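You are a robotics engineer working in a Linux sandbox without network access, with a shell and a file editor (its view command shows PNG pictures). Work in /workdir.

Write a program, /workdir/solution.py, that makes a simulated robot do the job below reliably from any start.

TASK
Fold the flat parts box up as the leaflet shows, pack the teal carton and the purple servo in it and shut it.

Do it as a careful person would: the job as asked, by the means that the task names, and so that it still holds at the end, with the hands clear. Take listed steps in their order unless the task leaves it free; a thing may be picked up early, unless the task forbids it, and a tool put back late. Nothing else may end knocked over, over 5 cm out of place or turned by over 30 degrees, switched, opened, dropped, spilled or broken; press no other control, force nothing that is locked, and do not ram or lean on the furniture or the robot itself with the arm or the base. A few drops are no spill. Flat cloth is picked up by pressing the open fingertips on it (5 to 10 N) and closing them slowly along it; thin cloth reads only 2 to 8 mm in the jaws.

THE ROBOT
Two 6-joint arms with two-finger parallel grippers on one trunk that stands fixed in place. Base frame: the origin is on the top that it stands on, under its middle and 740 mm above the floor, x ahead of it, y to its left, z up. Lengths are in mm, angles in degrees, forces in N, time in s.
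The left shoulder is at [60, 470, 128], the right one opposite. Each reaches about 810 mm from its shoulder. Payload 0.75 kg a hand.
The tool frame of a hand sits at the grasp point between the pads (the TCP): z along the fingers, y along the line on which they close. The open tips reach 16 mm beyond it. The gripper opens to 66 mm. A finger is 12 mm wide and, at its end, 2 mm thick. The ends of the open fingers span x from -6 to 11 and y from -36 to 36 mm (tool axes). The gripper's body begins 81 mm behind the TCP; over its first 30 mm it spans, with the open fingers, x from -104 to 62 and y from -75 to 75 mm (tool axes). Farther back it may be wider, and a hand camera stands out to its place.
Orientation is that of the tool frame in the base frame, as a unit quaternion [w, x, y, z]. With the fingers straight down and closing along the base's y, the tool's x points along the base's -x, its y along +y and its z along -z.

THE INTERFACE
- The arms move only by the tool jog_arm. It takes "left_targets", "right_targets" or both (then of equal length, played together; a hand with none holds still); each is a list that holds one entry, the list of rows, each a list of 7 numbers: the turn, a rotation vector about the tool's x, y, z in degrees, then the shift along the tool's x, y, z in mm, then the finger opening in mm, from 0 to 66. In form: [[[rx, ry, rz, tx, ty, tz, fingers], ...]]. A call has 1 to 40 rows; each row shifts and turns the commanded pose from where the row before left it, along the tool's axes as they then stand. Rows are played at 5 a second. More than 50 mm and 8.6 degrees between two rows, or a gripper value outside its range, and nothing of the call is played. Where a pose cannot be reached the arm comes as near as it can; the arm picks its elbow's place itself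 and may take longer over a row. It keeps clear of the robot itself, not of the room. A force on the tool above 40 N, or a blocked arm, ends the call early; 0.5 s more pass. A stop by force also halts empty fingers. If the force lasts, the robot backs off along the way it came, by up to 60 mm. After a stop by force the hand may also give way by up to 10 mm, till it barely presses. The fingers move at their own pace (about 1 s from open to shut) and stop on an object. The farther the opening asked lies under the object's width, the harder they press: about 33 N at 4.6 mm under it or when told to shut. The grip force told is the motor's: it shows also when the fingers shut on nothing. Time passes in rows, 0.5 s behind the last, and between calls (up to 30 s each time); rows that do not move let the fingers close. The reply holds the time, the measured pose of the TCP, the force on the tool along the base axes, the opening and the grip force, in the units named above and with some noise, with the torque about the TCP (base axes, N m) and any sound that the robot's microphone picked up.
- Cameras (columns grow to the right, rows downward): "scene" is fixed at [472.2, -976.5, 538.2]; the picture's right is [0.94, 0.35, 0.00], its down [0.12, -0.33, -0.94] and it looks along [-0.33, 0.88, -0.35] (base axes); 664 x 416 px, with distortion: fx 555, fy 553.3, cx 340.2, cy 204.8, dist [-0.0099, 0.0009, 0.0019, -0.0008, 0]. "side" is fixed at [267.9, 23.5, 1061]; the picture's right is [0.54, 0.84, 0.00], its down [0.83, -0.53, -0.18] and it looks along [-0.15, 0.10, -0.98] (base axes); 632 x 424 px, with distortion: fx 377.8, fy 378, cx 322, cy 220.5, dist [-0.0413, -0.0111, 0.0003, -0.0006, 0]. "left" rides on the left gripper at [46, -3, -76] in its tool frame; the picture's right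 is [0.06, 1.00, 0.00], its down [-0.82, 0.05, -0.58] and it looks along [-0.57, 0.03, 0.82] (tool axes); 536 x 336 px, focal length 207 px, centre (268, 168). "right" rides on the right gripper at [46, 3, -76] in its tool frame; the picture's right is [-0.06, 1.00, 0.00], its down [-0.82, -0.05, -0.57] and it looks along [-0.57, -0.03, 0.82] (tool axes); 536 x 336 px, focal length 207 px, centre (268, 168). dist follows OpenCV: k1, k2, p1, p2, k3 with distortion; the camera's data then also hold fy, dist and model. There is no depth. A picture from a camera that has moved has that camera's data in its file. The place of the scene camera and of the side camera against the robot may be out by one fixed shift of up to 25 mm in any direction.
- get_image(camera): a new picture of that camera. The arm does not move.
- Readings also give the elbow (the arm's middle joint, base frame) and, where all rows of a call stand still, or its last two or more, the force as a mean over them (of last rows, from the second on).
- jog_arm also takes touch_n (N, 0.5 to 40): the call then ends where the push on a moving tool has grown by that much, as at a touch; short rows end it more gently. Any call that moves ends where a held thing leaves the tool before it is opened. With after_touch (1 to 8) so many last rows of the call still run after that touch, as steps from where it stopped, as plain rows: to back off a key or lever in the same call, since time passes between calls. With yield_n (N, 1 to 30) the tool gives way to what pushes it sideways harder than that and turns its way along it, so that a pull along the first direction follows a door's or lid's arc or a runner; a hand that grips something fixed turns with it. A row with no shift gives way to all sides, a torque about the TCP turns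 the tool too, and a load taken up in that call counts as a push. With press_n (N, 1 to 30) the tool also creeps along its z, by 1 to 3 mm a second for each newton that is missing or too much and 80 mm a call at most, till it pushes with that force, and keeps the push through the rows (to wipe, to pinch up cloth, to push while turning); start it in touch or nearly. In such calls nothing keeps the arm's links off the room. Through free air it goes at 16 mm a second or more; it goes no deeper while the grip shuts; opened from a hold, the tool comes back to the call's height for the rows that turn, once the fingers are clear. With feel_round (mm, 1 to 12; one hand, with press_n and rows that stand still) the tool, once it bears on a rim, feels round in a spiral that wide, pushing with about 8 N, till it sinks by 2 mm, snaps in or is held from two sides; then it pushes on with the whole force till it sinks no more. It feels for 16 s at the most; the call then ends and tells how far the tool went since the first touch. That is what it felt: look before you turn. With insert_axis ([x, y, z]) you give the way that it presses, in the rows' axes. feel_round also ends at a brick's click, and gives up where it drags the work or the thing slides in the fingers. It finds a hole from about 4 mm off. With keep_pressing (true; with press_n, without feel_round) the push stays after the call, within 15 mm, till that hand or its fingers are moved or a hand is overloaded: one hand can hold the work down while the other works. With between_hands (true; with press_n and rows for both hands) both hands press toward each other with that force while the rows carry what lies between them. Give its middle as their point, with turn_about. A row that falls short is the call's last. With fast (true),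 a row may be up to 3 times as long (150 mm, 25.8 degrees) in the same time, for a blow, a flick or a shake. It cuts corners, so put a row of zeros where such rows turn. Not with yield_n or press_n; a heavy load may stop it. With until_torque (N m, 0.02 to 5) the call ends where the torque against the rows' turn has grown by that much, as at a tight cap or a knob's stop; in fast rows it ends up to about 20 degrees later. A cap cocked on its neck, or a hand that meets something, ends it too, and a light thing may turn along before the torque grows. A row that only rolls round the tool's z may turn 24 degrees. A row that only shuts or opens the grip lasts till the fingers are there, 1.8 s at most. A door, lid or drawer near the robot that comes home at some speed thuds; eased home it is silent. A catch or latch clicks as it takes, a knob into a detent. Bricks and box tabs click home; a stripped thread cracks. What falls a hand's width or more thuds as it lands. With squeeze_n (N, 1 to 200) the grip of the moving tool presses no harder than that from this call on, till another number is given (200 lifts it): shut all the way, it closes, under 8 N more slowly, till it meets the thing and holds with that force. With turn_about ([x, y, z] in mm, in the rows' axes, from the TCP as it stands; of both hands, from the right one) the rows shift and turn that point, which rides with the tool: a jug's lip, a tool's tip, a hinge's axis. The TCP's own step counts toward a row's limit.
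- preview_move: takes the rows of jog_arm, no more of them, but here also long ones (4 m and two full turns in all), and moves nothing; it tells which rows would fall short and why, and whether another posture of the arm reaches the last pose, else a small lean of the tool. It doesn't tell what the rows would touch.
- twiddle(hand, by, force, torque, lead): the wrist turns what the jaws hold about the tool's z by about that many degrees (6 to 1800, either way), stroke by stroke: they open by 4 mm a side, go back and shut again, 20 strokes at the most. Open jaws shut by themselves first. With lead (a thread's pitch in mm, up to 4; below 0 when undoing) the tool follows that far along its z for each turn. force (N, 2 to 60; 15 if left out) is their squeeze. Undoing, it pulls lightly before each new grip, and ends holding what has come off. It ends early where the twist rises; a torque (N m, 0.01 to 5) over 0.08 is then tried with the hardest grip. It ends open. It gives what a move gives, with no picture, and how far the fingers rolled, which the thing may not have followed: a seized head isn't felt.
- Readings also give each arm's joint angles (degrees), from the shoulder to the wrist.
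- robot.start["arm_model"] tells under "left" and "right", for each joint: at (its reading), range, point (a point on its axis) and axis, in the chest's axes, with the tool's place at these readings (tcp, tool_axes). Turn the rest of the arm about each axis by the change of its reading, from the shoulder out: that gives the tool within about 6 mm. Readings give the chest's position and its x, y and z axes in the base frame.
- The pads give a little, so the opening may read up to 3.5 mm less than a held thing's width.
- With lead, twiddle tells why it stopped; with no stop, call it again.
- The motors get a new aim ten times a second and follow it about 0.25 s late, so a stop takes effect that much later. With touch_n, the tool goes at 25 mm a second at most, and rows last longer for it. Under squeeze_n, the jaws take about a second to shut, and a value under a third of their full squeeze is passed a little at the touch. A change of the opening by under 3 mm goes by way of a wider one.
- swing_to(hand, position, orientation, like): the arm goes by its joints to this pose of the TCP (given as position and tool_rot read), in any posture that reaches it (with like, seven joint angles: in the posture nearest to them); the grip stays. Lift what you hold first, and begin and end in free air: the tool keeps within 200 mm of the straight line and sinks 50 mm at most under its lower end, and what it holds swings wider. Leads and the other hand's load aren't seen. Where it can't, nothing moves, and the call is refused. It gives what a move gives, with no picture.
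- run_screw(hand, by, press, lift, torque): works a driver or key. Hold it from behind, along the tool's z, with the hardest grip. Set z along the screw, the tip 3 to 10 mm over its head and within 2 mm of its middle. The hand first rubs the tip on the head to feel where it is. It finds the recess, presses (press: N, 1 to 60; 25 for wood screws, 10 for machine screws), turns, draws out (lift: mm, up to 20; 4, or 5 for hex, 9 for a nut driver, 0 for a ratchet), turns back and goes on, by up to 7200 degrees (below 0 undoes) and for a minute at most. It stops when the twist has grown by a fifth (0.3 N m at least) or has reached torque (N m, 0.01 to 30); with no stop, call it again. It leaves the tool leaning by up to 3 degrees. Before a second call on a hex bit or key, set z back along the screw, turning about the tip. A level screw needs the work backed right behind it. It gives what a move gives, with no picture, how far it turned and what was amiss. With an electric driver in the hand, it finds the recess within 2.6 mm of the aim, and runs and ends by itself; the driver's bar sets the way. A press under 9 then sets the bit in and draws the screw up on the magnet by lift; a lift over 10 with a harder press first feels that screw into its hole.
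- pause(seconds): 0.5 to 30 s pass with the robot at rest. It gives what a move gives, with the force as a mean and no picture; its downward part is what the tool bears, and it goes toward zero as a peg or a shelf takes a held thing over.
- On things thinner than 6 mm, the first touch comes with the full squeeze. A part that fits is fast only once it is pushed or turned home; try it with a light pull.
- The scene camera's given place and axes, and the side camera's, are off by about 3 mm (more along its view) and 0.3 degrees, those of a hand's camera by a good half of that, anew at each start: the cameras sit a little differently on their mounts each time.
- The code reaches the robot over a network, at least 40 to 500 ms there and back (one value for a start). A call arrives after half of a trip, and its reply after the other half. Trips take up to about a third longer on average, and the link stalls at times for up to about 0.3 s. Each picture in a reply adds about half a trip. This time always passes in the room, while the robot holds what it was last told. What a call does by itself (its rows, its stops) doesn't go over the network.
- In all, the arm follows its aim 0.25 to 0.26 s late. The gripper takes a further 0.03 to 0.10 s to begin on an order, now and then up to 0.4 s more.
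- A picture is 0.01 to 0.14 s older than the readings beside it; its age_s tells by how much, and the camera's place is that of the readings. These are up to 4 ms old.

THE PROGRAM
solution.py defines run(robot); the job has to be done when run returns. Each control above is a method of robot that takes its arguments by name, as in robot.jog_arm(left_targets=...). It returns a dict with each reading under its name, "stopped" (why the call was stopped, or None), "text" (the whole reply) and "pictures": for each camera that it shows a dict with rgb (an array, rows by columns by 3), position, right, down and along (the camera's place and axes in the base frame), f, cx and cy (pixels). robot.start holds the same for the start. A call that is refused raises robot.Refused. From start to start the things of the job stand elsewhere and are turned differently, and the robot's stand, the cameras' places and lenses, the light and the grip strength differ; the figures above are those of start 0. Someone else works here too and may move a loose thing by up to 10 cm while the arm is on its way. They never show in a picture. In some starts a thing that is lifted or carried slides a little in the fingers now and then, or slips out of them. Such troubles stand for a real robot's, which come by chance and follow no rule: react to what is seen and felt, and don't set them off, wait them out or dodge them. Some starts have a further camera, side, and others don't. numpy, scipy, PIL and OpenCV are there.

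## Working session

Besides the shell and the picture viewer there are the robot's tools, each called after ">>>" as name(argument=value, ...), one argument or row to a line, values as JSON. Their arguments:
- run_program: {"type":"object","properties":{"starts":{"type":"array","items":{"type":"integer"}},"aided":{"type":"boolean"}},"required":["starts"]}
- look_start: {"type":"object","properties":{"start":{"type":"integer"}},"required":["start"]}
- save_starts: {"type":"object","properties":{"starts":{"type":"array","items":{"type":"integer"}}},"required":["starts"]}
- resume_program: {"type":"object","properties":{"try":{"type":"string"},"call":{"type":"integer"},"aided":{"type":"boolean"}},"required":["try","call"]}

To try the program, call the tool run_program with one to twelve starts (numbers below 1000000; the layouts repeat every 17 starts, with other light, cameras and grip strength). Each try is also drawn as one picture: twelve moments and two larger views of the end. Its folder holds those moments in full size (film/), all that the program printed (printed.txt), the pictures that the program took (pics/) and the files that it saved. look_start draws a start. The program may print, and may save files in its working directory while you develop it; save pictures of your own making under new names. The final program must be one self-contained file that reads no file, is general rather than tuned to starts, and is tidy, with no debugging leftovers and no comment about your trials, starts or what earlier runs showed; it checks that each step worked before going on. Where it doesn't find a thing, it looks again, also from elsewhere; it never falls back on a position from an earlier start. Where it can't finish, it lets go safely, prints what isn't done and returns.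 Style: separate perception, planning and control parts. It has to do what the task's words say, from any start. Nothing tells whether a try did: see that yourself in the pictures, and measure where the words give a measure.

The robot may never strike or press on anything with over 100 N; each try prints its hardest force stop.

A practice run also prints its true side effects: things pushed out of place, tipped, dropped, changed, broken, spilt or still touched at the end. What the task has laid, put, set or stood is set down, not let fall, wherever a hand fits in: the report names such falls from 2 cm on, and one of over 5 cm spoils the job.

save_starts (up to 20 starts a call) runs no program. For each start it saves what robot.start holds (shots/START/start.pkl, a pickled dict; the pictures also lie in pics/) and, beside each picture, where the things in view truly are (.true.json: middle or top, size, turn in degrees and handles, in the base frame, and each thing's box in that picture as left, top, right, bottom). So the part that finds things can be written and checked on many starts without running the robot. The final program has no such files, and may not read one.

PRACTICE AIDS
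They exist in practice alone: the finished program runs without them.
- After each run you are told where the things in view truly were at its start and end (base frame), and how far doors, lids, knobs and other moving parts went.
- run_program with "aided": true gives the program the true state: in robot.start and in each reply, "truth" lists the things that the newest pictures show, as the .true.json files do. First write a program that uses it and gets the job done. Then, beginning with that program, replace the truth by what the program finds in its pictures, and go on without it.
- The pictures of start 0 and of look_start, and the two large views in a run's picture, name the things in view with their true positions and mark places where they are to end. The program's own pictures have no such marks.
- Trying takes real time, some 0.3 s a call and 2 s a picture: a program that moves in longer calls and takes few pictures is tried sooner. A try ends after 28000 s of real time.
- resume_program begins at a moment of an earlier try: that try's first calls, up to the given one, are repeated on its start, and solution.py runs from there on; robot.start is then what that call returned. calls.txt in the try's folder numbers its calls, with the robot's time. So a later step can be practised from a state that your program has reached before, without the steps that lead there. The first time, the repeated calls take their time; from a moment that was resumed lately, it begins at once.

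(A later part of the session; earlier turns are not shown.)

```bash
cd /workdir && wc -l src/*.py && cat src/s_lid.py
```

```text
    92 src/a_geometry.py
   106 src/b_model.py
   460 src/c_tracker.py
    79 src/d_items.py
   227 src/m_control.py
   223 src/p_plan.py
   224 src/q_pack.py
   405 src/r_fold.py
   481 src/s_lid.py
    42 src/t_job.py
  2339 total


MIDDLE = (170, 25)  # the station where both hands reach the lid


class Closing(Bench):
    """Back wall, wings, flap and lid."""

    def on_front_wall(self, hand, z, opening, frame=None):
        return self.at((0, -78, z), self.across(hand), opening, frame=frame)

    def fetch_tray(self, hand, height):
        """Grip the tray by its front wall and bring it to the middle of the table."""
        arms, station = self.arms, self.station(*MIDDLE)
        self.hover(hand, lambda: self.on_front_wall(hand, 115, OPEN), height=height)
        arms.settle(hand, self.on_front_wall(hand, 80, 36))
        arms.follow(hand, [self.on_front_wall(hand, 27, 36)], step=15)
        arms.move(hand, [Pose(None, 0), STILL])
        self.dev(hand)
        if not 4 < arms.opening(hand) < 16 or self.tip(hand)[2] > 45:
            arms.move(hand, [Pose(None, 36), STILL])
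            raise Snag("the fingers missed the front wall")
        arms.follow(hand, [self.on_front_wall(hand, 28, 0, station)] * 2, step=15)
        self.tracker.place_box(*station.origin[:2], heading(station.axes[:, 0]), 6, 3)

    def tray_is_centred(self, slack=1.0):
        station = self.station(*MIDDLE)
        x, y, _ = station.origin - self.tracker.box().origin
        return max(abs(self.askew(station)) / 7, abs(x) / 16, abs(y) / 22) < slack

    def centre_tray(self, attempt):
        self.fetch_tray(self.far, 130)
        self.arms.move(self.far, [Pose(None, 36), STILL])
        self.arms.lift(self.far, 130, OPEN)
        self.survey_lid()
        return attempt > 0 or self.tray_is_centred()

    def rock_tray(self, attempt):
        """Rock the tray back by its front wall, so that the table creases the back wall."""
        hand, arms, tracker = self.near, self.arms, self.tracker

        def tipped(angle):
            axes = turn(-angle * X)
            tray = self.station(*MIDDLE).carry(Frame(axes, WALL_Y * Y - axes @ (WALL_Y * Y)))
            return self.on_front_wall(hand, 26, 0, tray)

        self.fetch_tray(hand, 200 if attempt else 115)
        arms.move(hand, [tipped(a) for a in range(7, 85, 7)], step=20)
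        self.dev(hand)
        arms.wait(10)
        arms.move(hand, [tipped(a) for a in range(70, 9, -10)], step=25)
        arms.move(hand, [tipped(0), STILL], step=6)
        arms.move(hand, [Pose(None, 36), STILL])
        arms.lift(hand, 150, OPEN)
        tracker.loosen_box(8, 3)
        tracker.expect("lid", 3, 3)
        tracker.doubt("back", -2, 60, 22)
        self.hover(hand, lambda: self.at((0, 60, 190), self.across(hand), OPEN))
        tracker.expect("back", tracker.angle("back"), 3)
        return tracker.angle("back") > 7

    def tip_tray(self):
        self.arms.travel(self.far, self.overview(self.far, 200, 275, 180))
        self.let_go(self.near)
        self.insist(self.near, "the back wall does not rise", self.rock_tray)

    def hold_floor(self):
        if self.is_packed(CARTON):
            self.hold(self.far, 0, -52, self.axes(self.far, 0, -4), opening=46, newtons=22)
        else:
            self.hold(self.far, 0, -8, self.across(self.far, -10), opening=46, newtons=24)

    def on_flap(self, hand, back, lid, flap, opening=0, y=316, lean=None, x=0, skew=0):
        """A grip on the flap's free edge. With `lean`, the hand leans so instead of along the flap."""
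        flap = flap if lean is None else 90 - lean - back - lid
        axes = self.across(hand, 90) @ turn(skew * Y)
        return self.riding("flap", (x, y, 1.5), axes, opening, {"back": back, "lid": lid, "flap": flap})

    def check_flap_grip(self, hand):
        if self.arms.opening(hand) < 1:
            self.arms.move(hand, [Pose(None, OPEN), STILL])
            raise Snag("the flap is not in the fingers")

    def steer_lid(self, attempt):
        """Take the lid by its flap and steer it: first the lid's crease, then the back wall."""
        hand, arms, tracker = self.near, self.arms, self.tracker

        def reach_for(short):
            angle = min(90, lean + self.slope())
            tool = self.riding("flap", (x, 318, 1.5), self.across(hand, angle), OPEN, {"flap": 0}).frame
            deeper = np.clip(tool(Z * TIP)[2] - 16, 0, 23 * (1 - sin(angle)))
            return Pose(Frame(tool.axes, tool((deeper - short) * Z)), OPEN)

        def over_crease():
            tool = reach_for(0).frame
            bent = folded(tracker.angle("back"), tracker.angle("lid"), y=318, lean=min(lean, 90 - self.slope()))
            return Pose(Frame(tool.axes, vec(*bent.frame.origin[:2], tool.origin[2])))

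        def folded(back, lid, flap=0, **options):
            return self.on_flap(hand, back, lid, flap, x=x, **options)

        x, lean = 0, 24
        self.hover(hand, lambda: reach_for(75), height=280 if attempt else 250)
        for x, lean in ((0, 24), (25 * self.lane, 22), (45 * self.lane, 18), (54 * self.lane, 14), (56 * self.lane, 8)):
            if arms.reaches(hand, [reach_for(55), reach_for(-8)]):
                break
        log('   flap grip', x, lean)
        arms.settle(hand, reach_for(55), tolerance=5)
        arms.move(hand, [reach_for(0), over_crease(), Pose(None, 0), STILL], step=15)
        self.dev(hand)
        self.check_flap_grip(hand)
        depth = np.interp(self.slope(), (25, 60), (303, 314))
        arms.move(hand, [folded(*folds, y=depth) for folds in ((22, 45), (16, 75), (10, 98))] + [STILL] * 15, step=12)
        self.dev(hand)
        self.check_flap_grip(hand)
        arms.move(hand, [folded(*folds, y=314, lean=-8) for folds in ((35, 62), (60, 40), (80, 28), (93, 21))]
                  + [STILL] * 20, step=12)
        self.dev(hand)
        self.check_flap_grip(hand)
        arms.wait(6)
        arms.move(hand, [folded(70, 32, lean=-8), folded(46, 44, 8), Pose(None, OPEN), STILL,
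                         folded(46, 44, opening=OPEN, y=375), STILL], step=15)
        tracker.loosen_box(4, 2)
        tracker.expect("back", 46, 4)
        tracker.doubt("lid", -20, 75, 47)
        tracker.expect("flap", 0, 3)
        return self.measure(hand, "lid") > 30

    def raise_lid(self, attempt):
        if attempt:
            self.review_lid()
            if self.lid_stands():
                return True
        if self.far not in self.arms.pressing:
            self.hold_floor()
        return self.steer_lid(attempt)

    def raise_back_wall(self):
        self.arms.travel(self.near, self.at((0, 270, 260), self.across(self.near, 15), OPEN), height=260)
        self.insist(self.near, "the lid does not rise", self.raise_lid, attempts=4, height=300)

    def by_wing(self, s, angle, depth, y, opening=OPEN, lead=0.0):
        """Fingers that point down the raised lid, this far out on a wing folded by `angle`."""
        way, facing = (vec(s * cos(a), 0, sin(a)) for a in (angle, angle + lead))
        axes = np.column_stack([-facing, np.cross(Y, facing), -Y])
        return self.riding("lid", vec(s * WING_X, y, BOARD / 2) + depth * way, axes, opening, {})

    def over_wing(self, s):
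        return self.by_wing(s, 70, 43, 345)

    def sight_wing(self, s, likely):
        """After work on a wing, find it and the lid again from above."""
        tracker, name = self.tracker, ("wing", s)
        back, lid = tracker.angle("back"), tracker.angle("lid")
        self.arms.move(self.near, [self.over_wing(s), STILL], step=20)
        tracker.loosen_box(4, 2)
        tracker.expect("flap", tracker.angle("flap"), 4)
        tracker.doubt(name, 0, 110, likely)
        folds = [(back + sag, lid - sag + tilt) for sag in (-8, -1, 6) for tilt in (-4, 4)]
        tracker.choose(self.arms.shot(self.near), [{"back": (b, 3), "lid": (a, 3)} for b, a in folds])
        tracker.expect(name, tracker.angle(name), 4)

    def twist_wing(self, s):
        """Grip the wing and turn it about its crease."""
        hand, arms, start = self.near, self.arms, self.tracker.angle(("wing", s))

        def grip(angle, opening, y=249, lead=0.0):
            return self.by_wing(s, angle, 43, y, opening, lead)

        arms.move(hand, [grip(start, OPEN, 340)], free=True)
        arms.settle(hand, grip(start, 50, 300), tolerance=4)
        arms.follow(hand, [grip(start, 50)], step=15)
        arms.move(hand, [Pose(None, 0), STILL])
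        arms.move(hand, [grip(a, 0, lead=a / 7) for a in range(16, 122, 15) if a > start] + [STILL] * 4, step=12)
        self.dev(hand)
        arms.move(hand, [grip(a, 0) for a in (110, 95, 80, 70)] + [Pose(None, 26), STILL, grip(70, 26, 330)], step=15)
        self.sight_wing(s, 68)

    def hem_wing(self, s, gap):
        """Take lid and wing between the fingers and pinch their crease nearly flat."""
        hand, arms = self.near, self.arms
        start = np.clip(self.tracker.angle(("wing", s)), 65, 90)

        def jaws(angle, depth, opening=OPEN, y=252):
            return self.by_wing(s, 90 + angle / 2, depth, y, opening)

        arms.settle(hand, jaws(start, -22, y=352), tolerance=4)
        arms.move(hand, [jaws(start, -22, y=300), jaws(start, -14), jaws(start, 6)], step=15)
        arms.follow(hand, [jaws(start + 10, 22), jaws(105, 29, 56), jaws(125, 33, 40), jaws(145, 35, 27),
                           jaws(160, 36, gap)], most=(10, 6, 10))
        arms.move(hand, [Pose(None, gap)] + [STILL] * 12)
        self.dev(hand)
        arms.move(hand, [jaws(135, 32, 44), STILL, jaws(105, 20), jaws(90, -10), jaws(90, -16, y=350)], step=15)
        self.sight_wing(s, 94)

    def slope(self):
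        return self.tracker.angle("back") + self.tracker.angle("lid")

    def lid_stands(self, least=64):
        return self.slope() > least and self.tracker.angle("back") > 26

    def fold_wing(self, s, gap, attempt):
        name = ("wing", s)
        self.hover(self.near, lambda: self.over_wing(s), height=280)
        if self.tracker.angle(name) < 45:
            self.twist_wing(s)
        if self.tracker.angle(name) >= 45:
            self.hem_wing(s, gap - 2 * attempt)
        return attempt > 0 or not 45 <= self.tracker.angle(name) < 86

    def watching(self):
        """A pose from which the far hand sees the whole box from the front."""
        return self.at((0, -135, 165), self.axes(self.far, 0, -40), OPEN)

    def survey_lid(self):
        """Measure back wall, lid and wings anew from the front."""
        hand, tracker, wings = self.far, self.tracker, [("wing", s) for s in (-1, 1)]
        tracker.loosen_box(14, 3)
        with tracker.ignoring("back"):
            self.hover(hand, self.watching)
        tracker.loosen_box(5, 1.5)
        tracker.expect("flap", tracker.angle("flap"), 5)
        before = {name: tracker.angle(name) for name in wings}
        for name in wings:
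            tracker.doubt(name, -3, 110, before[name])
        guesses = [{name: (tracker.angle(name), 2.5) for name in ("back", "lid")}]
        guesses += [{"back": (back, 4), "lid": (lid, 4)} for back in range(4, 90, 12)
                    for lid in (range(-10, 56, 13) if back < 55 else range(42, 70, 13))]
        tracker.choose(self.arms.shot(hand), guesses, enough=0.42)
        self.hover(hand, lambda: self.at((0, -35, 215), self.axes(hand, 0, -42), OPEN))
        for name in wings:
            hidden = self.slope() > 120
            tracker.expect(name, before[name] if hidden else min(tracker.angle(name), before[name] + 2), 3)
        self.dev(hand)
        if self.slope() < -5:
            raise Snag("the lid is not to be seen")

    def behind_lid(self, y, z):
        return self.at((0, y, z), self.across(self.near, 30), OPEN)

    def review_lid(self):
        """Take both hands off, measure the lid and put the tray back if it has been shoved."""
        self.arms.travel(self.near, self.behind_lid(200, 250), height=290)
        self.let_go(self.far)
        self.survey_lid()
        if not self.tray_is_centred():
            self.insist(self.far, "the tray cannot be put straight", self.centre_tray)

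    def at_hinge(self, back, lid, gap=0.0, up=0.0):
        """The upper finger on the lid near its hinge, the lower one ready behind the back wall."""
        tip = self.on_panel("lid", (0, LID_Y + 27, 0), back=back, lid=lid) + (0, gap, up)
        return self.at(tip, self.across(self.near, 51), 43, -Y)

    def behind_hinge(self, gap, up):
        return self.at_hinge(min(self.tracker.angle("back"), 54), self.tracker.angle("lid"), gap, up)

    def fold_wings(self):
        """Fold both wings so far that they will come down between the sides."""
        for gap in (15, 13, 12, 11):
            if not self.lid_stands(73):
                self.insist(self.near, "the lid does not rise", self.raise_lid, height=300)
            if self.splayed_wings(84) and self.far not in self.arms.pressing:
                self.hold_floor()
            for s in self.splayed_wings(84):
                self.insist(self.near, "a wing of the lid is not folded", self.fold_wing, s, gap, height=300)
            self.review_lid()
            if self.lid_stands(73) and not self.splayed_wings(84):
                return
        if self.splayed_wings(76) or not self.lid_stands():
            raise Unfinished("the wings of the lid do not stay folded")

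    def splayed_wings(self, least):
        return [s for s in (-1, 1) if self.tracker.angle(("wing", s)) < least]

    def back_up_hinge(self):
        hand, arms = self.near, self.arms
        self.tracker.loosen_folds(2)
        self.hover(self.far, self.watching)
        _, y, z = self.on_panel("flap", (0, FLAP_EDGE, 0), flap=-20)
        arms.move(hand, [self.at((0, y + 35, z + up), self.across(hand, lean), 36, -Y) for up, lean in ((35, 30), (-45, 40))],
                  step=15)
        arms.move(hand, [self.behind_hinge(45, 55), self.behind_hinge(25, 2)], step=15)
        arms.follow(hand, [self.behind_hinge(8, 0), self.behind_hinge(0, 0)], most=(6, 6, 8))
        self.dev(hand)

    def yaw_towards_far_arm(self):
        """By so much the box is turned into the far arm's plane, where its wrist would lie straight."""
        return self.askew(self.station(*MIDDLE)) * self.lane

    def measure_flap(self, likely):
        self.tracker.loosen_folds(2)
        self.tracker.doubt("flap", -15, 100, likely)
        self.arms.travel(self.far, self.watching(), height=200)
        self.flap_rest = self.measure(self.far, "flap")

    def twist_flap(self, slope):
        """Grip the flap from the front and turn it down, while the lid leans back to this slope."""
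        hand, arms, tracker = self.far, self.arms, self.tracker
        self.hover(hand, lambda: self.at((0, -40, 230), self.across(hand, -45), OPEN), height=200)
        back, lid, start = (tracker.angle(name) for name in ("back", "lid", "flap"))
        skew, upright = np.clip(self.yaw_towards_far_arm() + 3, 0, 12), max(lid, 84 - back)
        pointing, back = back + lid + start, min(back, 54)

        def reach_for(y, short):
            axes = self.across(hand, pointing + lean) @ turn(skew * Y)
            tool = self.riding("flap", (0, y, 1.5), axes, OPEN, {}).frame
            return Pose(Frame(tool.axes, tool(-short * Z)), OPEN)

        def folded(*folds, **options):
            """A little high, so that the hand does not push the back wall down."""
            tool = self.on_flap(hand, back, *folds, skew=skew, **options).frame
            return Pose(Frame(tool.axes, tool.origin + 7 * Z), 0)

        for lean in -np.clip(pointing - 90, (38, 43, 48), 75):
            if arms.reaches(hand, [reach_for(322, 60), reach_for(316, -4)]):
                break
        arms.move(hand, [reach_for(322, 60), STILL], step=20)
        arms.follow(hand, [reach_for(322, 32), reach_for(316, 0)], step=12)
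        self.dev(hand)
        arms.follow(hand, [folded(upright, 0, y=312, lean=lean)], step=5)
        arms.move(hand, [STILL])
        self.dev(hand)
        self.check_flap_grip(hand)
        way = np.linspace((upright, lean), (slope - back, -105), 6)
        arms.follow(hand, [folded(led_back, 0, y=312, lean=leaning) for led_back, leaning in way[1:]], step=10)
        self.dev(hand)
        arms.wait(6)
        lid = min(lid, 88 - back)
        arms.follow(hand, [folded(lid - less, flap, y=312) for less, flap in ((8, 95), (2, 68))], step=12)
        away = arms.goal(hand).axes @ Z * -60
        arms.move(hand, [Pose(None, 46), STILL, arms.shifted(hand, away)], step=12)
        tracker.state[:3] -= tracker.box().axes @ Y * 15
        tracker.loosen_box(16, 3)

    def release_hinge(self):
        self.hinge_held = False
        if self.tip(self.near)[2] < 110:
            self.arms.move(self.near, [self.arms.shifted(self.near, self.tracker.box().axes @ vec(0, 70, 25))], step=8)

    def free_lid(self):
        """Let the lid spring up and find out how it stands."""
        tracker = self.tracker
        self.release_hinge()
        self.arms.move(self.near, [self.behind_lid(215, 170), self.behind_lid(215, 250), STILL], step=20, free=True)
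        tracker.expect("back", 45, 5)
        tracker.expect("lid", 45, 5)
        with tracker.ignoring("flap"):
            self.review_lid()
            if not self.lid_stands():
                self.insist(self.near, "the lid does not rise", self.raise_lid, height=300)
                self.review_lid()
        self.measure_flap(min(tracker.angle("flap"), 70))

    def fold_flap(self, attempt):
        if attempt:
            self.free_lid()
        self.back_up_hinge()
        if self.flap_rest < 62:
            self.twist_flap(66 - 3 * attempt)
            self.measure_flap(64)
        in_place = self.tracker.agreement > 0.3 and (attempt > 1 or self.tray_is_centred(1.3))
        return in_place and self.flap_rest > 57 - 4 * attempt

    def bend_flap(self):
        self.insist(self.far, "the lid's flap is not folded", self.fold_flap, attempts=4, height=260)

    def front_finger(self, y, z):
        """Low and from the front; turned so that the far wrist does not come to lie straight."""
        turned = np.clip(self.yaw_towards_far_arm(), 0, 10) * self.lane
        return self.at((-14 * self.lane, y, z), turn(turned * Z) @ self.axes(self.far, 0, -42), 44)

    def right_back_wall(self):
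        """The far hand stops the tray; the near one rights the back wall and tips the lid."""
        hand, arms, tracker = self.near, self.arms, self.tracker
        arms.settle(self.far, self.front_finger(-112, 85), tolerance=4)
        arms.follow(self.far, [self.front_finger(-101, 52), self.front_finger(-91, 47), self.front_finger(-87, 46)], step=10)
        way = np.linspace(min(tracker.angle("back") + 12, 55), 76, 3)
        arms.follow(hand, [self.at_hinge(back, 52) for back in way], most=(6, 8, 8))
        self.dev(hand)
        for _ in range(3):
            rest = self.tip(hand, Y)[1] - 69
            if rest < 9 or arms.move(hand, [arms.shifted(hand, tracker.box().axes @ Y * -rest)], step=2, touch_n=16):
                break
        self.dev(hand)
        log('   front finger', ii(self.tip(self.far)))
        tracker.state[:3] += tracker.box().axes @ Y * np.clip(self.tip(self.far)[1] + 87.5, -10, 10)
        tracker.covered = [name for name in NAMES if name[0] == "ear"]
        tracker.expect("back", 88, 2)
        wall = self.tip(hand, Y)[1] - 1
        arms.move(hand, [Pose(None, 64), STILL])
        arms.follow(hand, [self.at((0, wall, 48), self.across(hand, lean), 64, Y) for lean in (48, 43, 39)],
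                    most=(4, 5, 8))
        arms.move(self.far, [self.front_finger(-104, 58), self.front_finger(-130, 92)], step=15)
        tracker.state[:3] += tracker.box().axes @ Y * (self.tip(hand, Y)[1] - wall - 4)
        tracker.loosen_box(6, 1)
        self.hinge_held = True
        self.dev(hand)

    def lid_stays_down(self, flaps=()):
        """Take the far hand back and look how lid and flap stand. Only a flap that is tucked
        in keeps the lid so low that it hides the contents."""
        hand, tracker = self.far, self.tracker
        self.arms.travel(hand, self.watching(), height=150)
        tracker.loosen_box(7, 1.5)
        shot = self.arms.shot(hand)
        down = not contents_show(shot, tracker.box().relative(tracker.camera(shot)))
        if down:
            folds = [(88, 79, 95), (88, 85, 92), (88, 91, 88)]
        elif self.hinge_held:
            folds = [(88, lid, flap) for lid in (42, 50, 57, 64) for flap in (self.flap_rest, *flaps)]
        else:
            return False
        tracker.choose(shot, [{"back": (back, 1.4), "lid": (lid, 3), "flap": (flap, 5)} for back, lid, flap in folds])
        self.dev(hand)
        return down

    def push_flap_in(self, attempt):
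        """One finger takes the lid down while the other bends the flap in behind the front wall."""
        hand, arms, tracker = self.far, self.arms, self.tracker

        def astride(slope, flap, reach=32):
            folds = {"lid": slope - tracker.angle("back"), "flap": flap}
            upper = self.on_panel("lid", (0, FLAP_Y - 26, 0), **folds)
            lower = self.on_panel("flap", (0, FLAP_Y + reach, 0), **folds)
            lean = -heading((upper - lower)[1:])
            return self.at((upper + lower) / 2, self.across(hand, lean), norm(upper - lower))

        self.hover(hand, lambda: self.at((0, -55, 185), self.across(hand, -14), OPEN), height=185)
        rest, bent = tracker.angle("flap"), 113 + 4 * attempt
        arms.move(hand, [self.at((0, -50, 160), self.across(hand, -12), 56), STILL], step=15)
        arms.follow(hand, [astride(slope, rest) for slope in (149, 154, 156)], most=(6, 4, 14))
        self.dev(hand)
        arms.follow(hand, [astride(157, 82), astride(157, 100), astride(159, bent)], step=4, most=(6, 4, 14))
        self.dev(hand)
        arms.follow(hand, [astride(163, bent), astride(167, bent - 2)], step=4, most=(6, 4, 14))
        self.dev(hand)
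        arms.follow(hand, [astride(168, 72, 28), astride(173, 20, 22)], step=4, most=(6, 4, 14))
        self.dev(hand)
        arms.move(hand, [arms.shifted(hand, tracker.box().axes @ vec(0, -8, 30))], step=10)

    def lower_lid(self, anew=False):
        def lower(attempt):
            if attempt or anew:
                self.free_lid()
                self.bend_flap()
            self.right_back_wall()
            return not self.lid_stays_down() and self.is_ready_to_tuck()

        self.insist(self.far, "the lid does not come down", lower)

    def is_ready_to_tuck(self):
        return self.slope() > 130 and self.tracker.angle("flap") > 44

    def tuck_flap(self):
        def tuck(attempt):
            if attempt == 3 or not self.is_ready_to_tuck():
                self.lower_lid(anew=True)
            self.push_flap_in(attempt % 3)
            return self.lid_stays_down(flaps=[36])

        self.insist(self.far, "the flap is not tucked in", tuck, attempts=5)

    def press_lid(self, attempt):
        hand, arms = self.far, self.arms
        axes = self.axes(hand, 0, -25)
        arms.settle(hand, self.at((0, -55, 125), axes, 36), tolerance=4)
        arms.follow(hand, [self.at((0, -55, z), axes, 36) for z in (90, 78, 68, 62 - 2 * attempt)], step=5)
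        self.dev(hand)
        self.release_hinge()
        arms.move(self.near, [self.behind_lid(215, 170)], step=20, free=True)
        arms.wait(2)
        arms.lift(hand, 115)
        if self.lid_stays_down():
            return self.slope() > 175 - 4 * attempt
        self.lower_lid(anew=True)
        self.tuck_flap()
        return False

    def shut_lid(self):
        self.insist(self.far, "the lid is not shut", self.press_lid, attempts=4)
        self.dev(self.far)
```

```bash
cd /workdir && cat src/r_fold.py
```

```text
HOLD = vec(4, -68, 0)  # where the far hand holds the floor down


class Folding(Bench):
    """Sides, ears and front wall: the steps that make a tray of the blank. Creases spring
    back, so each is bent well past its place."""

    def hold_front(self):
        """Bring the blank to the work place and hold its floor down with the far hand."""
        arms, station = self.arms, self.station(145, 188)
        if self.far in arms.pressing:
            arms.lift(self.near)
            if self.is_off_its_spot():
                self.release_front()
        if self.far not in arms.pressing:
            self.slide_box(station, HOLD)
            self.park(self.near)
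            self.hold(self.far, *HOLD[:2], self.axes(self.far, 0, -28), opening=46, newtons=7)
        self.square(station)
        self.drag(self.far, station, tolerance=18)
        arms.keep_pressing(self.far, 25, 0)

    def release_front(self):
        """Lift the far hand, righting it on the way so that its wrist stays bent."""
        self.arms.lift(self.far, 40)
        self.tracker.loosen_box(10, 2)
        self.arms.move(self.far, [self.at((0, -95, 85), self.axes(self.far, 0, -18), 46),
                                  self.view(self.far, 0, -170, 115, -14)(), STILL], step=25, free=True)

    def is_off_its_spot(self):
        return norm((self.tip(self.far) - HOLD)[:2]) > 20

    def hold_has_slipped(self):
        station = self.station(145, 188)
        return (self.far not in self.arms.pressing or self.is_off_its_spot() or abs(self.askew(station)) > 9
                or norm((station.origin - self.tracker.box().origin)[:2]) > 40)

    def pick_up_edge(self, beside, inward):
        """Give a flat panel a first bend: a fingertip on the table bears against its edge
        and rises slowly, so that the pad takes it along. Tells how high it got."""
        hand, arms, bearing = self.near, self.arms, 18
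        inward = self.tracker.box().axes @ inward
        arms.settle(hand, beside)
        arms.press(hand, 4, [STILL] * 8)
        table, away = arms.tool(hand).origin[2], arms.shifted(hand, Z * 30 - inward * 2)
        arms.move(hand, [arms.shifted(hand, Z * 2), arms.shifted(hand, inward * (bearing + 14) + Z * 2), STILL], step=4)
        reached, lag = 0.0, bearing
        for _ in range(24):
            push = np.clip(0.7 + 0.4 * (bearing - lag), 0.7, 2.5)
            arms.move(hand, [arms.shifted(hand, inward * push + Z * 3)], step=2)
            lag = (arms.goal(hand).origin - arms.tool(hand).origin) @ inward
            if lag < bearing / 4:
                break
            reached = arms.tool(hand).origin[2] - table
            if reached > 27:
                arms.wait(1)
                break
        arms.move(hand, [away, STILL], step=15, free=True)
        self.tracker.loosen_box(7, 2)
        return reached

    def swing(self, s, peak):
        """Push a side on round its crease. The pad sticks to the card, so each short step
        sets out from where the fingertip really is."""
        hand, arms = self.near, self.arms

        def polar():
            x, _, z = self.tip(hand, s * X) - (s * SIDE_X, 0, BOARD / 2)
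            return np.hypot(x, z), heading((s * x, z)) % 360

        def onward(angle):
            return self.tracker.box().axes @ (Z * cos(angle) - s * X * sin(angle))

        for _ in range(10):
            (radius, angle), push = polar(), norm(arms.force(hand))
            if angle > peak - 2 or push > 35:
                break
            step = min(radius * np.radians(peak - angle), np.interp(push, (18, 32), (8, 3)))
            lead = np.clip((arms.goal(hand).origin - arms.tool(hand).origin) @ onward(angle), 0, 22)
            goal = arms.tool(hand).origin + arms.eased(hand, onward(angle + 5)) * (lead + step)
            if not arms.move(hand, [Pose(Frame(arms.goal(hand).axes, goal))], step=5):
                break
        log('   swung', ii(polar()), ii(arms.force(hand)))

    def fold_side(self, s, attempt):
        hand, arms, tracker, name = self.near, self.arms, self.tracker, ("side", s)
        waiting = self.view(hand, s * 110, 50)

        def finger(x, z, lean=7, opening=OPEN, lean_y=0):
            return self.at((s * x, -30, z), self.axes(hand, s * lean, lean_y), opening, s * X)

        def on_side(angle, lean, opening):
            x, z = SIDE_X + 46 * cos(angle) + 1.5 * sin(angle), 1.5 + 46 * sin(angle)
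            return finger(x, z, lean, opening, np.interp(angle, (70, 120), (0, 16)))

        def come_beside():
            if self.hold_has_slipped():
                self.hold_front()
            arms.travel(hand, waiting(), height=100)
            self.hover(hand, lambda: finger(SIDE_EDGE + 6, 30), height=100)

        if tracker.angle(name) > 35:
            self.hover(hand, lambda: finger(SIDE_EDGE - 14, 90, 12), height=100)
            arms.settle(hand, finger(SIDE_EDGE - 14, 34, 20), tolerance=4)
        else:
            come_beside()
            for _ in range(5):
                if tracker.angle(name) >= 6.5:
                    break
                if self.hold_has_slipped():
                    come_beside()
                reached = self.pick_up_edge(finger(SIDE_EDGE + 6, 7), -s * X)
                tracker.expect(name, max(0.0, 0.9 * reached - 15), 1.5)
                self.look(hand)
            arms.move(hand, [finger(SIDE_EDGE + 6, 1), finger(137, 3, 12), finger(130, 16, 16),
                             finger(123, 32, 20), finger(113, 44, 20)], step=4, turn_step=2)
            tracker.loosen_box(4, 1)
            tracker.doubt(name, -2, 100, 55)
            if self.measure(hand, name) < 20:
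                arms.lift(hand, 100)
                return False
        arms.follow(hand, [on_side(78, 20, 56), on_side(98, 22, 42), on_side(122, 26, 26)], most=(8, 8, 12))
        self.swing(s, min(162, 150 + 5 * attempt))
        self.dev(hand)
        arms.wait(12)
        arms.move(hand, [on_side(135, 24, 26), on_side(110, 24, 26), on_side(88, 20, 26),
                         finger(101, 75, 15, 26), finger(104, 100, 10, OPEN), STILL], step=15)
        tracker.loosen_box(3, 1)
        tracker.doubt(name, -2, 110, 90)
        for t in (-1, 1):
            tracker.expect(("ear", s, t), -25, 12)
        angle = self.measure(hand, name, [self.view(hand, s * 130, 50), self.view(hand, s * 20, 50)])
        for t in (-1, 1):
            tracker.doubt(("ear", s, t), -55, 5, np.interp(angle, (78, 88, 96), (0, -15, -45)))
        arms.travel(hand, waiting(), height=100)
        self.look(hand)
        return angle > 83 - attempt

    def fold_sides(self):
        self.insist(self.near, "the blank is not at the work place", lambda _: self.hold_front() or True)
        for s in (-1, 1):
            self.insist(self.near, "a side does not stand", self.fold_side, s, attempts=5)

    def behind_ear(self, s, t, angle, z=None, frame=None):
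        """One fingertip behind an ear at this angle. It works low, so that the side stays up."""
        gap = 1.5 + 6 * abs(sin(angle)) + 4 * max(0, -cos(angle))
        x = 96 - 46 * sin(angle) + gap * cos(angle)
        y = EAR_Y + 46 * cos(angle) + gap * sin(angle)
        z = z or np.interp(angle, (-20, 0, 30, 60, 90, 120, 150), (16, 18, 22, 25, 25, 22, 18))
        lean_x = np.interp(angle, (-50, 20, 45, 90, 150), (12 if t > 0 else 0, 10, 10, 0, -8))
        lean_y = np.interp(angle, (0, 40, 90, 130), (-4, 5, 5, 0)) if t > 0 else -22
        roll = s * t * np.interp(angle, (60, 120), (0, 25))
        return self.at((s * x, t * y, z), self.axes(self.near if t > 0 else self.far, s * lean_x, lean_y, roll),
                       np.interp(angle, (10, 50), (OPEN, 36)), s * X, frame)

    def fold_ear(self, s, t, attempt):
        hand, arms, tracker = self.near if t > 0 else self.far, self.arms, self.tracker
        name, peak = ("ear", s, t), (152 if t > 0 else 158) + 5 * min(attempt, 2)

        def finger(angle, z=None):
            return self.behind_ear(s, t, angle, z)

        self.hover(hand, lambda: Pose(finger(tracker.angle(name) - 20, 85).frame, OPEN), height=90)
        start = tracker.angle(name) - 20
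        arms.move(hand, [finger(start, 80), finger(start, None if t > 0 else 24), STILL], step=20)
        if t < 0:
            arms.settle(hand, finger(start), tolerance=4)
        if not arms.is_near(hand, finger(start).frame, 18):
            raise Snag("the finger does not get behind the ear")
        arms.move(hand, [finger(a) for a in np.arange(start, peak, 10)] + [finger(peak)] + [STILL] * 10, step=10)
        self.dev(hand)
        arms.move(hand, [finger(a) for a in (130, 110, 90, 70)]
                  + [finger(70, 70), Pose(finger(70, 100).frame, OPEN), STILL], step=20)
        tracker.loosen_box(3, 1)
        tracker.expect(("side", s), tracker.angle(("side", s)) - 2, 4)
        tracker.doubt(name, -2, 120, 80)
        lean = min(0, 22 * t)
        return self.measure(hand, name, [self.view(hand, s * 40, t * 98, 100, lean),
                                         self.view(hand, s * 90, t * 60, 100, lean)]) > 76 - 3 * attempt

    def fold_back_ears(self):
        self.drag(self.far, self.station(160, 175))
        for s in (-1, 1):
            self.insist(self.near, "a back ear is not turned in", self.fold_ear, s, 1, attempts=4)

    def fold_front_ears(self):
        hand = self.near
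        self.park(hand)
        self.release_front()
        self.hold(hand, 0, 50, self.across(hand), opening=40, newtons=14)
        for s in (int(self.lane), -int(self.lane)):
            self.insist(self.far, "a front ear is not turned in", self.fold_front_ear, s, attempts=4)

    def fold_front_ear(self, s, attempt):
        """Bring the box far enough from the mast for the far hand to get behind the ear."""
        box, start = self.tracker.box(), self.tracker.angle(("ear", s, -1)) - 20
        for x in range(160, 211, 10):
            station = self.station(x, 208)
            tight = Frame(box.axes, station.origin - vec(1, self.lane, 0) * (8 + 3 * attempt))
            if self.arms.reaches(self.far, [self.behind_ear(s, -1, start, 85, tight)]
                                 + [self.behind_ear(s, -1, start + more, None, tight) for more in (0, 15, 30)]):
                break
        log('   station', x)
        self.drag(self.near, station)
        return self.fold_ear(s, -1, attempt)

    def on_side_wall(self, z, opening, x=SIDE_X, frame=None):
        """The near hand's grip on the side that faces the mast."""
        return self.at((-self.lane * x, 30, z), self.axes(self.near, 0, 10), opening, frame=frame)

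    def grip_side(self, attempt):
        hand, arms, tracker = self.near, self.arms, self.tracker

        def over(z, opening):
            return self.on_side_wall(z, opening, SIDE_X + 35 * cos(tracker.angle(("side", -self.lane))))

        arms.lift(hand, 95)
        tracker.loosen_box(8, 2)
        self.hover(hand, lambda: over(95, OPEN), height=95)
        arms.settle(hand, over(70, 54))
        arms.follow(hand, [over(24, 54)], step=15)
        arms.move(hand, [Pose(None, 0), STILL])
        self.dev(hand)
        if not 1 < arms.opening(hand) < 8 or self.tip(hand)[2] > 40:
            raise Snag("the fingers missed the side")
        tracker.state[:3] += tracker.box().axes @ X * (self.tip(hand)[0] + self.lane * SIDE_X)
        tracker.expect(("side", -self.lane), 90, 2)
        self.grip_height = self.tip(hand)[2]
        return True

    def carry_box(self, station):
        """Move the box by its gripped side."""
        poses = [self.on_side_wall(self.grip_height + up, 0, frame=station) for up in (3, 2)]
        self.arms.follow(self.near, poses, step=15)
        self.arms.move(self.near, [self.arms.shifted(self.near, -8 * Z), STILL], step=4)
        log('   carried', ii(self.arms.force(self.near)))
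        self.tracker.place_box(*station.origin[:2], heading(station.axes[:, 0]), 6, 3)

    def raise_front_wall(self, attempt):
        """The near hand lifts the box, so that a far fingertip gets under the inner wall's
        edge. That finger curls the inner wall and pushes the front wall up."""
        hand, arms, tracker = self.far, self.arms, self.tracker

        def finger(y, z, lean=26):
            return self.at((0, y, z), self.across(hand, -lean), OPEN, -Y)

        def under_wall(front, curl):
            return finger(*self.on_panel("inner", (0, 19 - INNER_EDGE, 0), front=front, top=curl / 2, inner=curl / 2)[1:])

        self.carry_box(self.station(160, 190))
        self.hover(hand, lambda: finger(-190, 90, 10), height=90)
        self.hover(hand, lambda: finger(-INNER_EDGE - 14, 45), height=60)
        arms.settle(hand, finger(-INNER_EDGE - 14, 8), tolerance=3)
        arms.move(self.near, [arms.shifted(self.near, Z * 42), STILL], step=10)
        arms.follow(hand, [finger(4 - INNER_EDGE, 4), finger(12 + 2 * attempt - INNER_EDGE, 4)])
        arms.move(self.near, [arms.shifted(self.near, -Z * 42), STILL], step=10)
        arms.move(hand, [finger(14 - INNER_EDGE, 10), under_wall(0, 35), under_wall(3, 52), under_wall(10, 64)], step=4)
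        self.dev(hand)
        arms.move(hand, [under_wall(a, 66) for a in (20, 30, 40, 50, 60, 70, 77)] + [STILL] * 10, step=6)
        self.dev(hand)
        arms.move(hand, [under_wall(70, 50), finger(-150, 100, 20), finger(-160, 130, 20), STILL], step=20)
        tracker.loosen_box(4, 2)
        tracker.expect("top", 7, 6)
        tracker.expect("inner", 3, 4)
        tracker.doubt("front", -2, 95, 45)
        return self.measure(hand, "front", [self.view(hand, 0, -150, 140, -10)]) > 30

    def fold_front(self):
        self.arms.travel(self.far, self.at((0, -190, 130), self.across(self.far, -10), OPEN))
        self.insist(self.near, "the box cannot be taken by its side", self.grip_side)
        self.insist(self.far, "the front wall does not rise", self.raise_front_wall, attempts=4)

    def set_side(self, s, attempt):
        """Creases stick: a side that was pushed out stays up again once it is pushed back."""
        hand, arms = self.far, self.arms

        def finger(x, z, opening=50):
            return self.at((s * x, -35, z), self.axes(hand, s * 8, -20), opening, s * X)

        self.hover(hand, lambda: finger(120, 95, OPEN), height=95)
        arms.move(hand, [finger(120, 80), finger(120, 44)], step=20)
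        arms.settle(hand, finger(118, 42), tolerance=4)
        arms.move(hand, [finger(81, 46), STILL, STILL, finger(116, 42), finger(120, 95, OPEN)], step=8)
        self.tracker.expect(("side", s), 89, 3)
        return True

    def advance(self):
        self.arms.travel(self.far, self.at((0, -215, 130), self.across(self.far, -20), OPEN))
        self.carry_box(self.station(160, 125))
        self.insist(self.far, "a side does not stand", self.set_side, int(self.lane))

    def astride(self, y, z, lean, opening=56):
        """The far hand's inner fingertip at this point, with the outer one behind it."""
        return self.at((0, y, z), self.across(self.far, -lean), opening, Y)

    def on_inner_wall(self, slope):
        """Astride the double wall, with the inner wall at this angle from the front wall."""
        y, z = -76 + 37 * sin(slope), 61 - 37 * cos(slope)
        return self.astride(y, z, np.interp(slope, (35, 100, 180), (8, 21, 25)), np.interp(slope, (35, 90), (38, 57)))

    def tip_inner_wall(self):
        """Right the front wall and turn the inner wall down into the tray."""
        hand, arms, tracker = self.far, self.arms, self.tracker

        def by_edge(back, up, opening):
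            _, y, z = self.on_panel("inner", (0, -INNER_EDGE - 4, 0))
            return self.astride(y - back, z + up, 30, opening)

        def behind_wall(angle):
            return self.astride(-WALL_Y - 92 * cos(angle), 92 * sin(angle), 30, 16 if angle < 65 else 50)

        def on_front(angle, out=0, up=0):
            _, y, z = self.on_panel("front", (0, -WALL_Y - 46, 0), front=angle)
            return self.at((0, y - out, z + up), self.across(hand, -30), OPEN, -Y)

        if tracker.angle("top") + tracker.angle("inner") < 70:
            self.hover(hand, lambda: by_edge(10, 30, OPEN), height=135)
            arms.settle(hand, by_edge(18, 10, 16), tolerance=4)
            arms.follow(hand, [by_edge(16, -12, 16), by_edge(8, -26, 16)]
                        + [behind_wall(a) for a in np.linspace(min(tracker.angle("front") + 8, 70), 75, 3)]
                        + [self.on_inner_wall(slope) for slope in (190, 160, 130, 105)])
            down = [self.astride(-39, 56, 17, 53)] + [self.on_inner_wall(slope) for slope in (62, 48, 36)]
        else:
            self.hover(hand, lambda: on_front(tracker.angle("front"), 22, 60), height=135)
            arms.settle(hand, on_front(tracker.angle("front"), 18, 14), tolerance=4)
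            arms.follow(hand, [on_front(tracker.angle("front"), 14, 0)]
                        + [on_front(a) for a in np.linspace(tracker.angle("front"), 90, 4)]
                        + [self.astride(-31, 70, 22, 50), self.astride(-39, 58, 15, 42)])
            down = [self.astride(*place) for place in ((-43, 48, 12, 39), (-47, 39, 10, 36), (-52, 31, 8, 36))]
        self.dev(hand)
        arms.follow(hand, down, most=(8, 10, 24))
        self.dev(hand)

    def pinch_double_wall(self, z):
        """Squeeze the two walls together. Rocking the hand lifts the tabs over the floor."""
        hand, arms = self.far, self.arms

        def pinch(lean, opening=0, gap=None):
            y = -WALL_Y - BOARD / 2 + (gap or arms.opening(hand)) / 2
            return self.at((0, y, z), self.across(hand, -lean), opening)

        arms.move(hand, [pinch(0, gap, gap) for gap in (30, 26, 22, 18)] + [pinch(0, 0, 14), STILL])
        self.dev(hand)
        for leans in ((5, 10, -3), (9, -4)):
            for lean in leans:
                arms.move(hand, [pinch(lean), STILL], turn_step=3)
                self.dev(hand)
            if arms.clicks:
                break
        return 5 < arms.opening(hand) < 11.5

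    def close_double_wall(self):
        hand, arms = self.far, self.arms
        for z in (20, 5):
            arms.follow(hand, [self.astride(-53, z + 8, 3, 38)] + [self.astride(-53, z, 0, 38)] * 2, most=(8, 6, 30))
            self.dev(hand)
            if self.tip(hand)[2] > 40:
                return False
            if self.pinch_double_wall(self.tip(hand)[2]):
                arms.move(hand, [STILL, Pose(None, 0), STILL], squeeze_n=5)
                self.dev(hand)
                arms.relax(hand)
                arms.move(hand, [Pose(None, 30)], squeeze_n=200)
                return True
        return False

    def wall_is_shut(self, likely):
        """Look whether the double wall has stayed shut or has sprung open again."""
        tracker = self.tracker
        tracker.loosen_box(5, 2)
        tracker.covered = [("ear", s, -1) for s in (-1, 1)]
        self.arms.travel(self.far, self.view(self.far, 0, -75, 125, -8)(), height=125)
        shut = [{"front": (90, 1), "top": (80, 1), "inner": (100, 1)}] if likely else []
        sprung = [{"front": (48, 6), "top": (top, 7), "inner": (inner, 9)}
                  for top, inner in ((35, 68), (56, 48), (52, 26), (42, 4), (10, 4))]
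        tracker.choose(self.arms.shot(self.far), shut + sprung)
        return tracker.angle("front") > 80

    def seat_tabs(self):
        """Press on the wall's top until both tabs have clicked into the floor."""
        hand, arms = self.far, self.arms
        for x in (0, 22, -22):
            if arms.clicks >= 2:
                break
            self.hover(hand, self.view(hand, x, -75, 110, -8), height=110)
            arms.settle(hand, self.view(hand, x, -75, 70, -8)(), tolerance=4)
            for newtons in (8, 16, 22):
                if arms.clicks < 2:
                    arms.press(hand, newtons, [STILL] * 8, arms.downward(hand))
            self.dev(hand)
            arms.lift(hand, 130)
        return arms.clicks >= 2

    def roll_inner_wall(self, attempt):
        self.tip_inner_wall()
        closed = self.close_double_wall()
        self.arms.move(self.far, [Pose(None, 46), STILL])
        self.arms.lift(self.far, 125, OPEN)
        return self.wall_is_shut(closed) and self.seat_tabs()

    def tuck_inner_wall(self):
        self.arms.clicks = 0
        self.insist(self.far, "the tabs of the inner wall are not home", self.roll_inner_wall, attempts=4)
```

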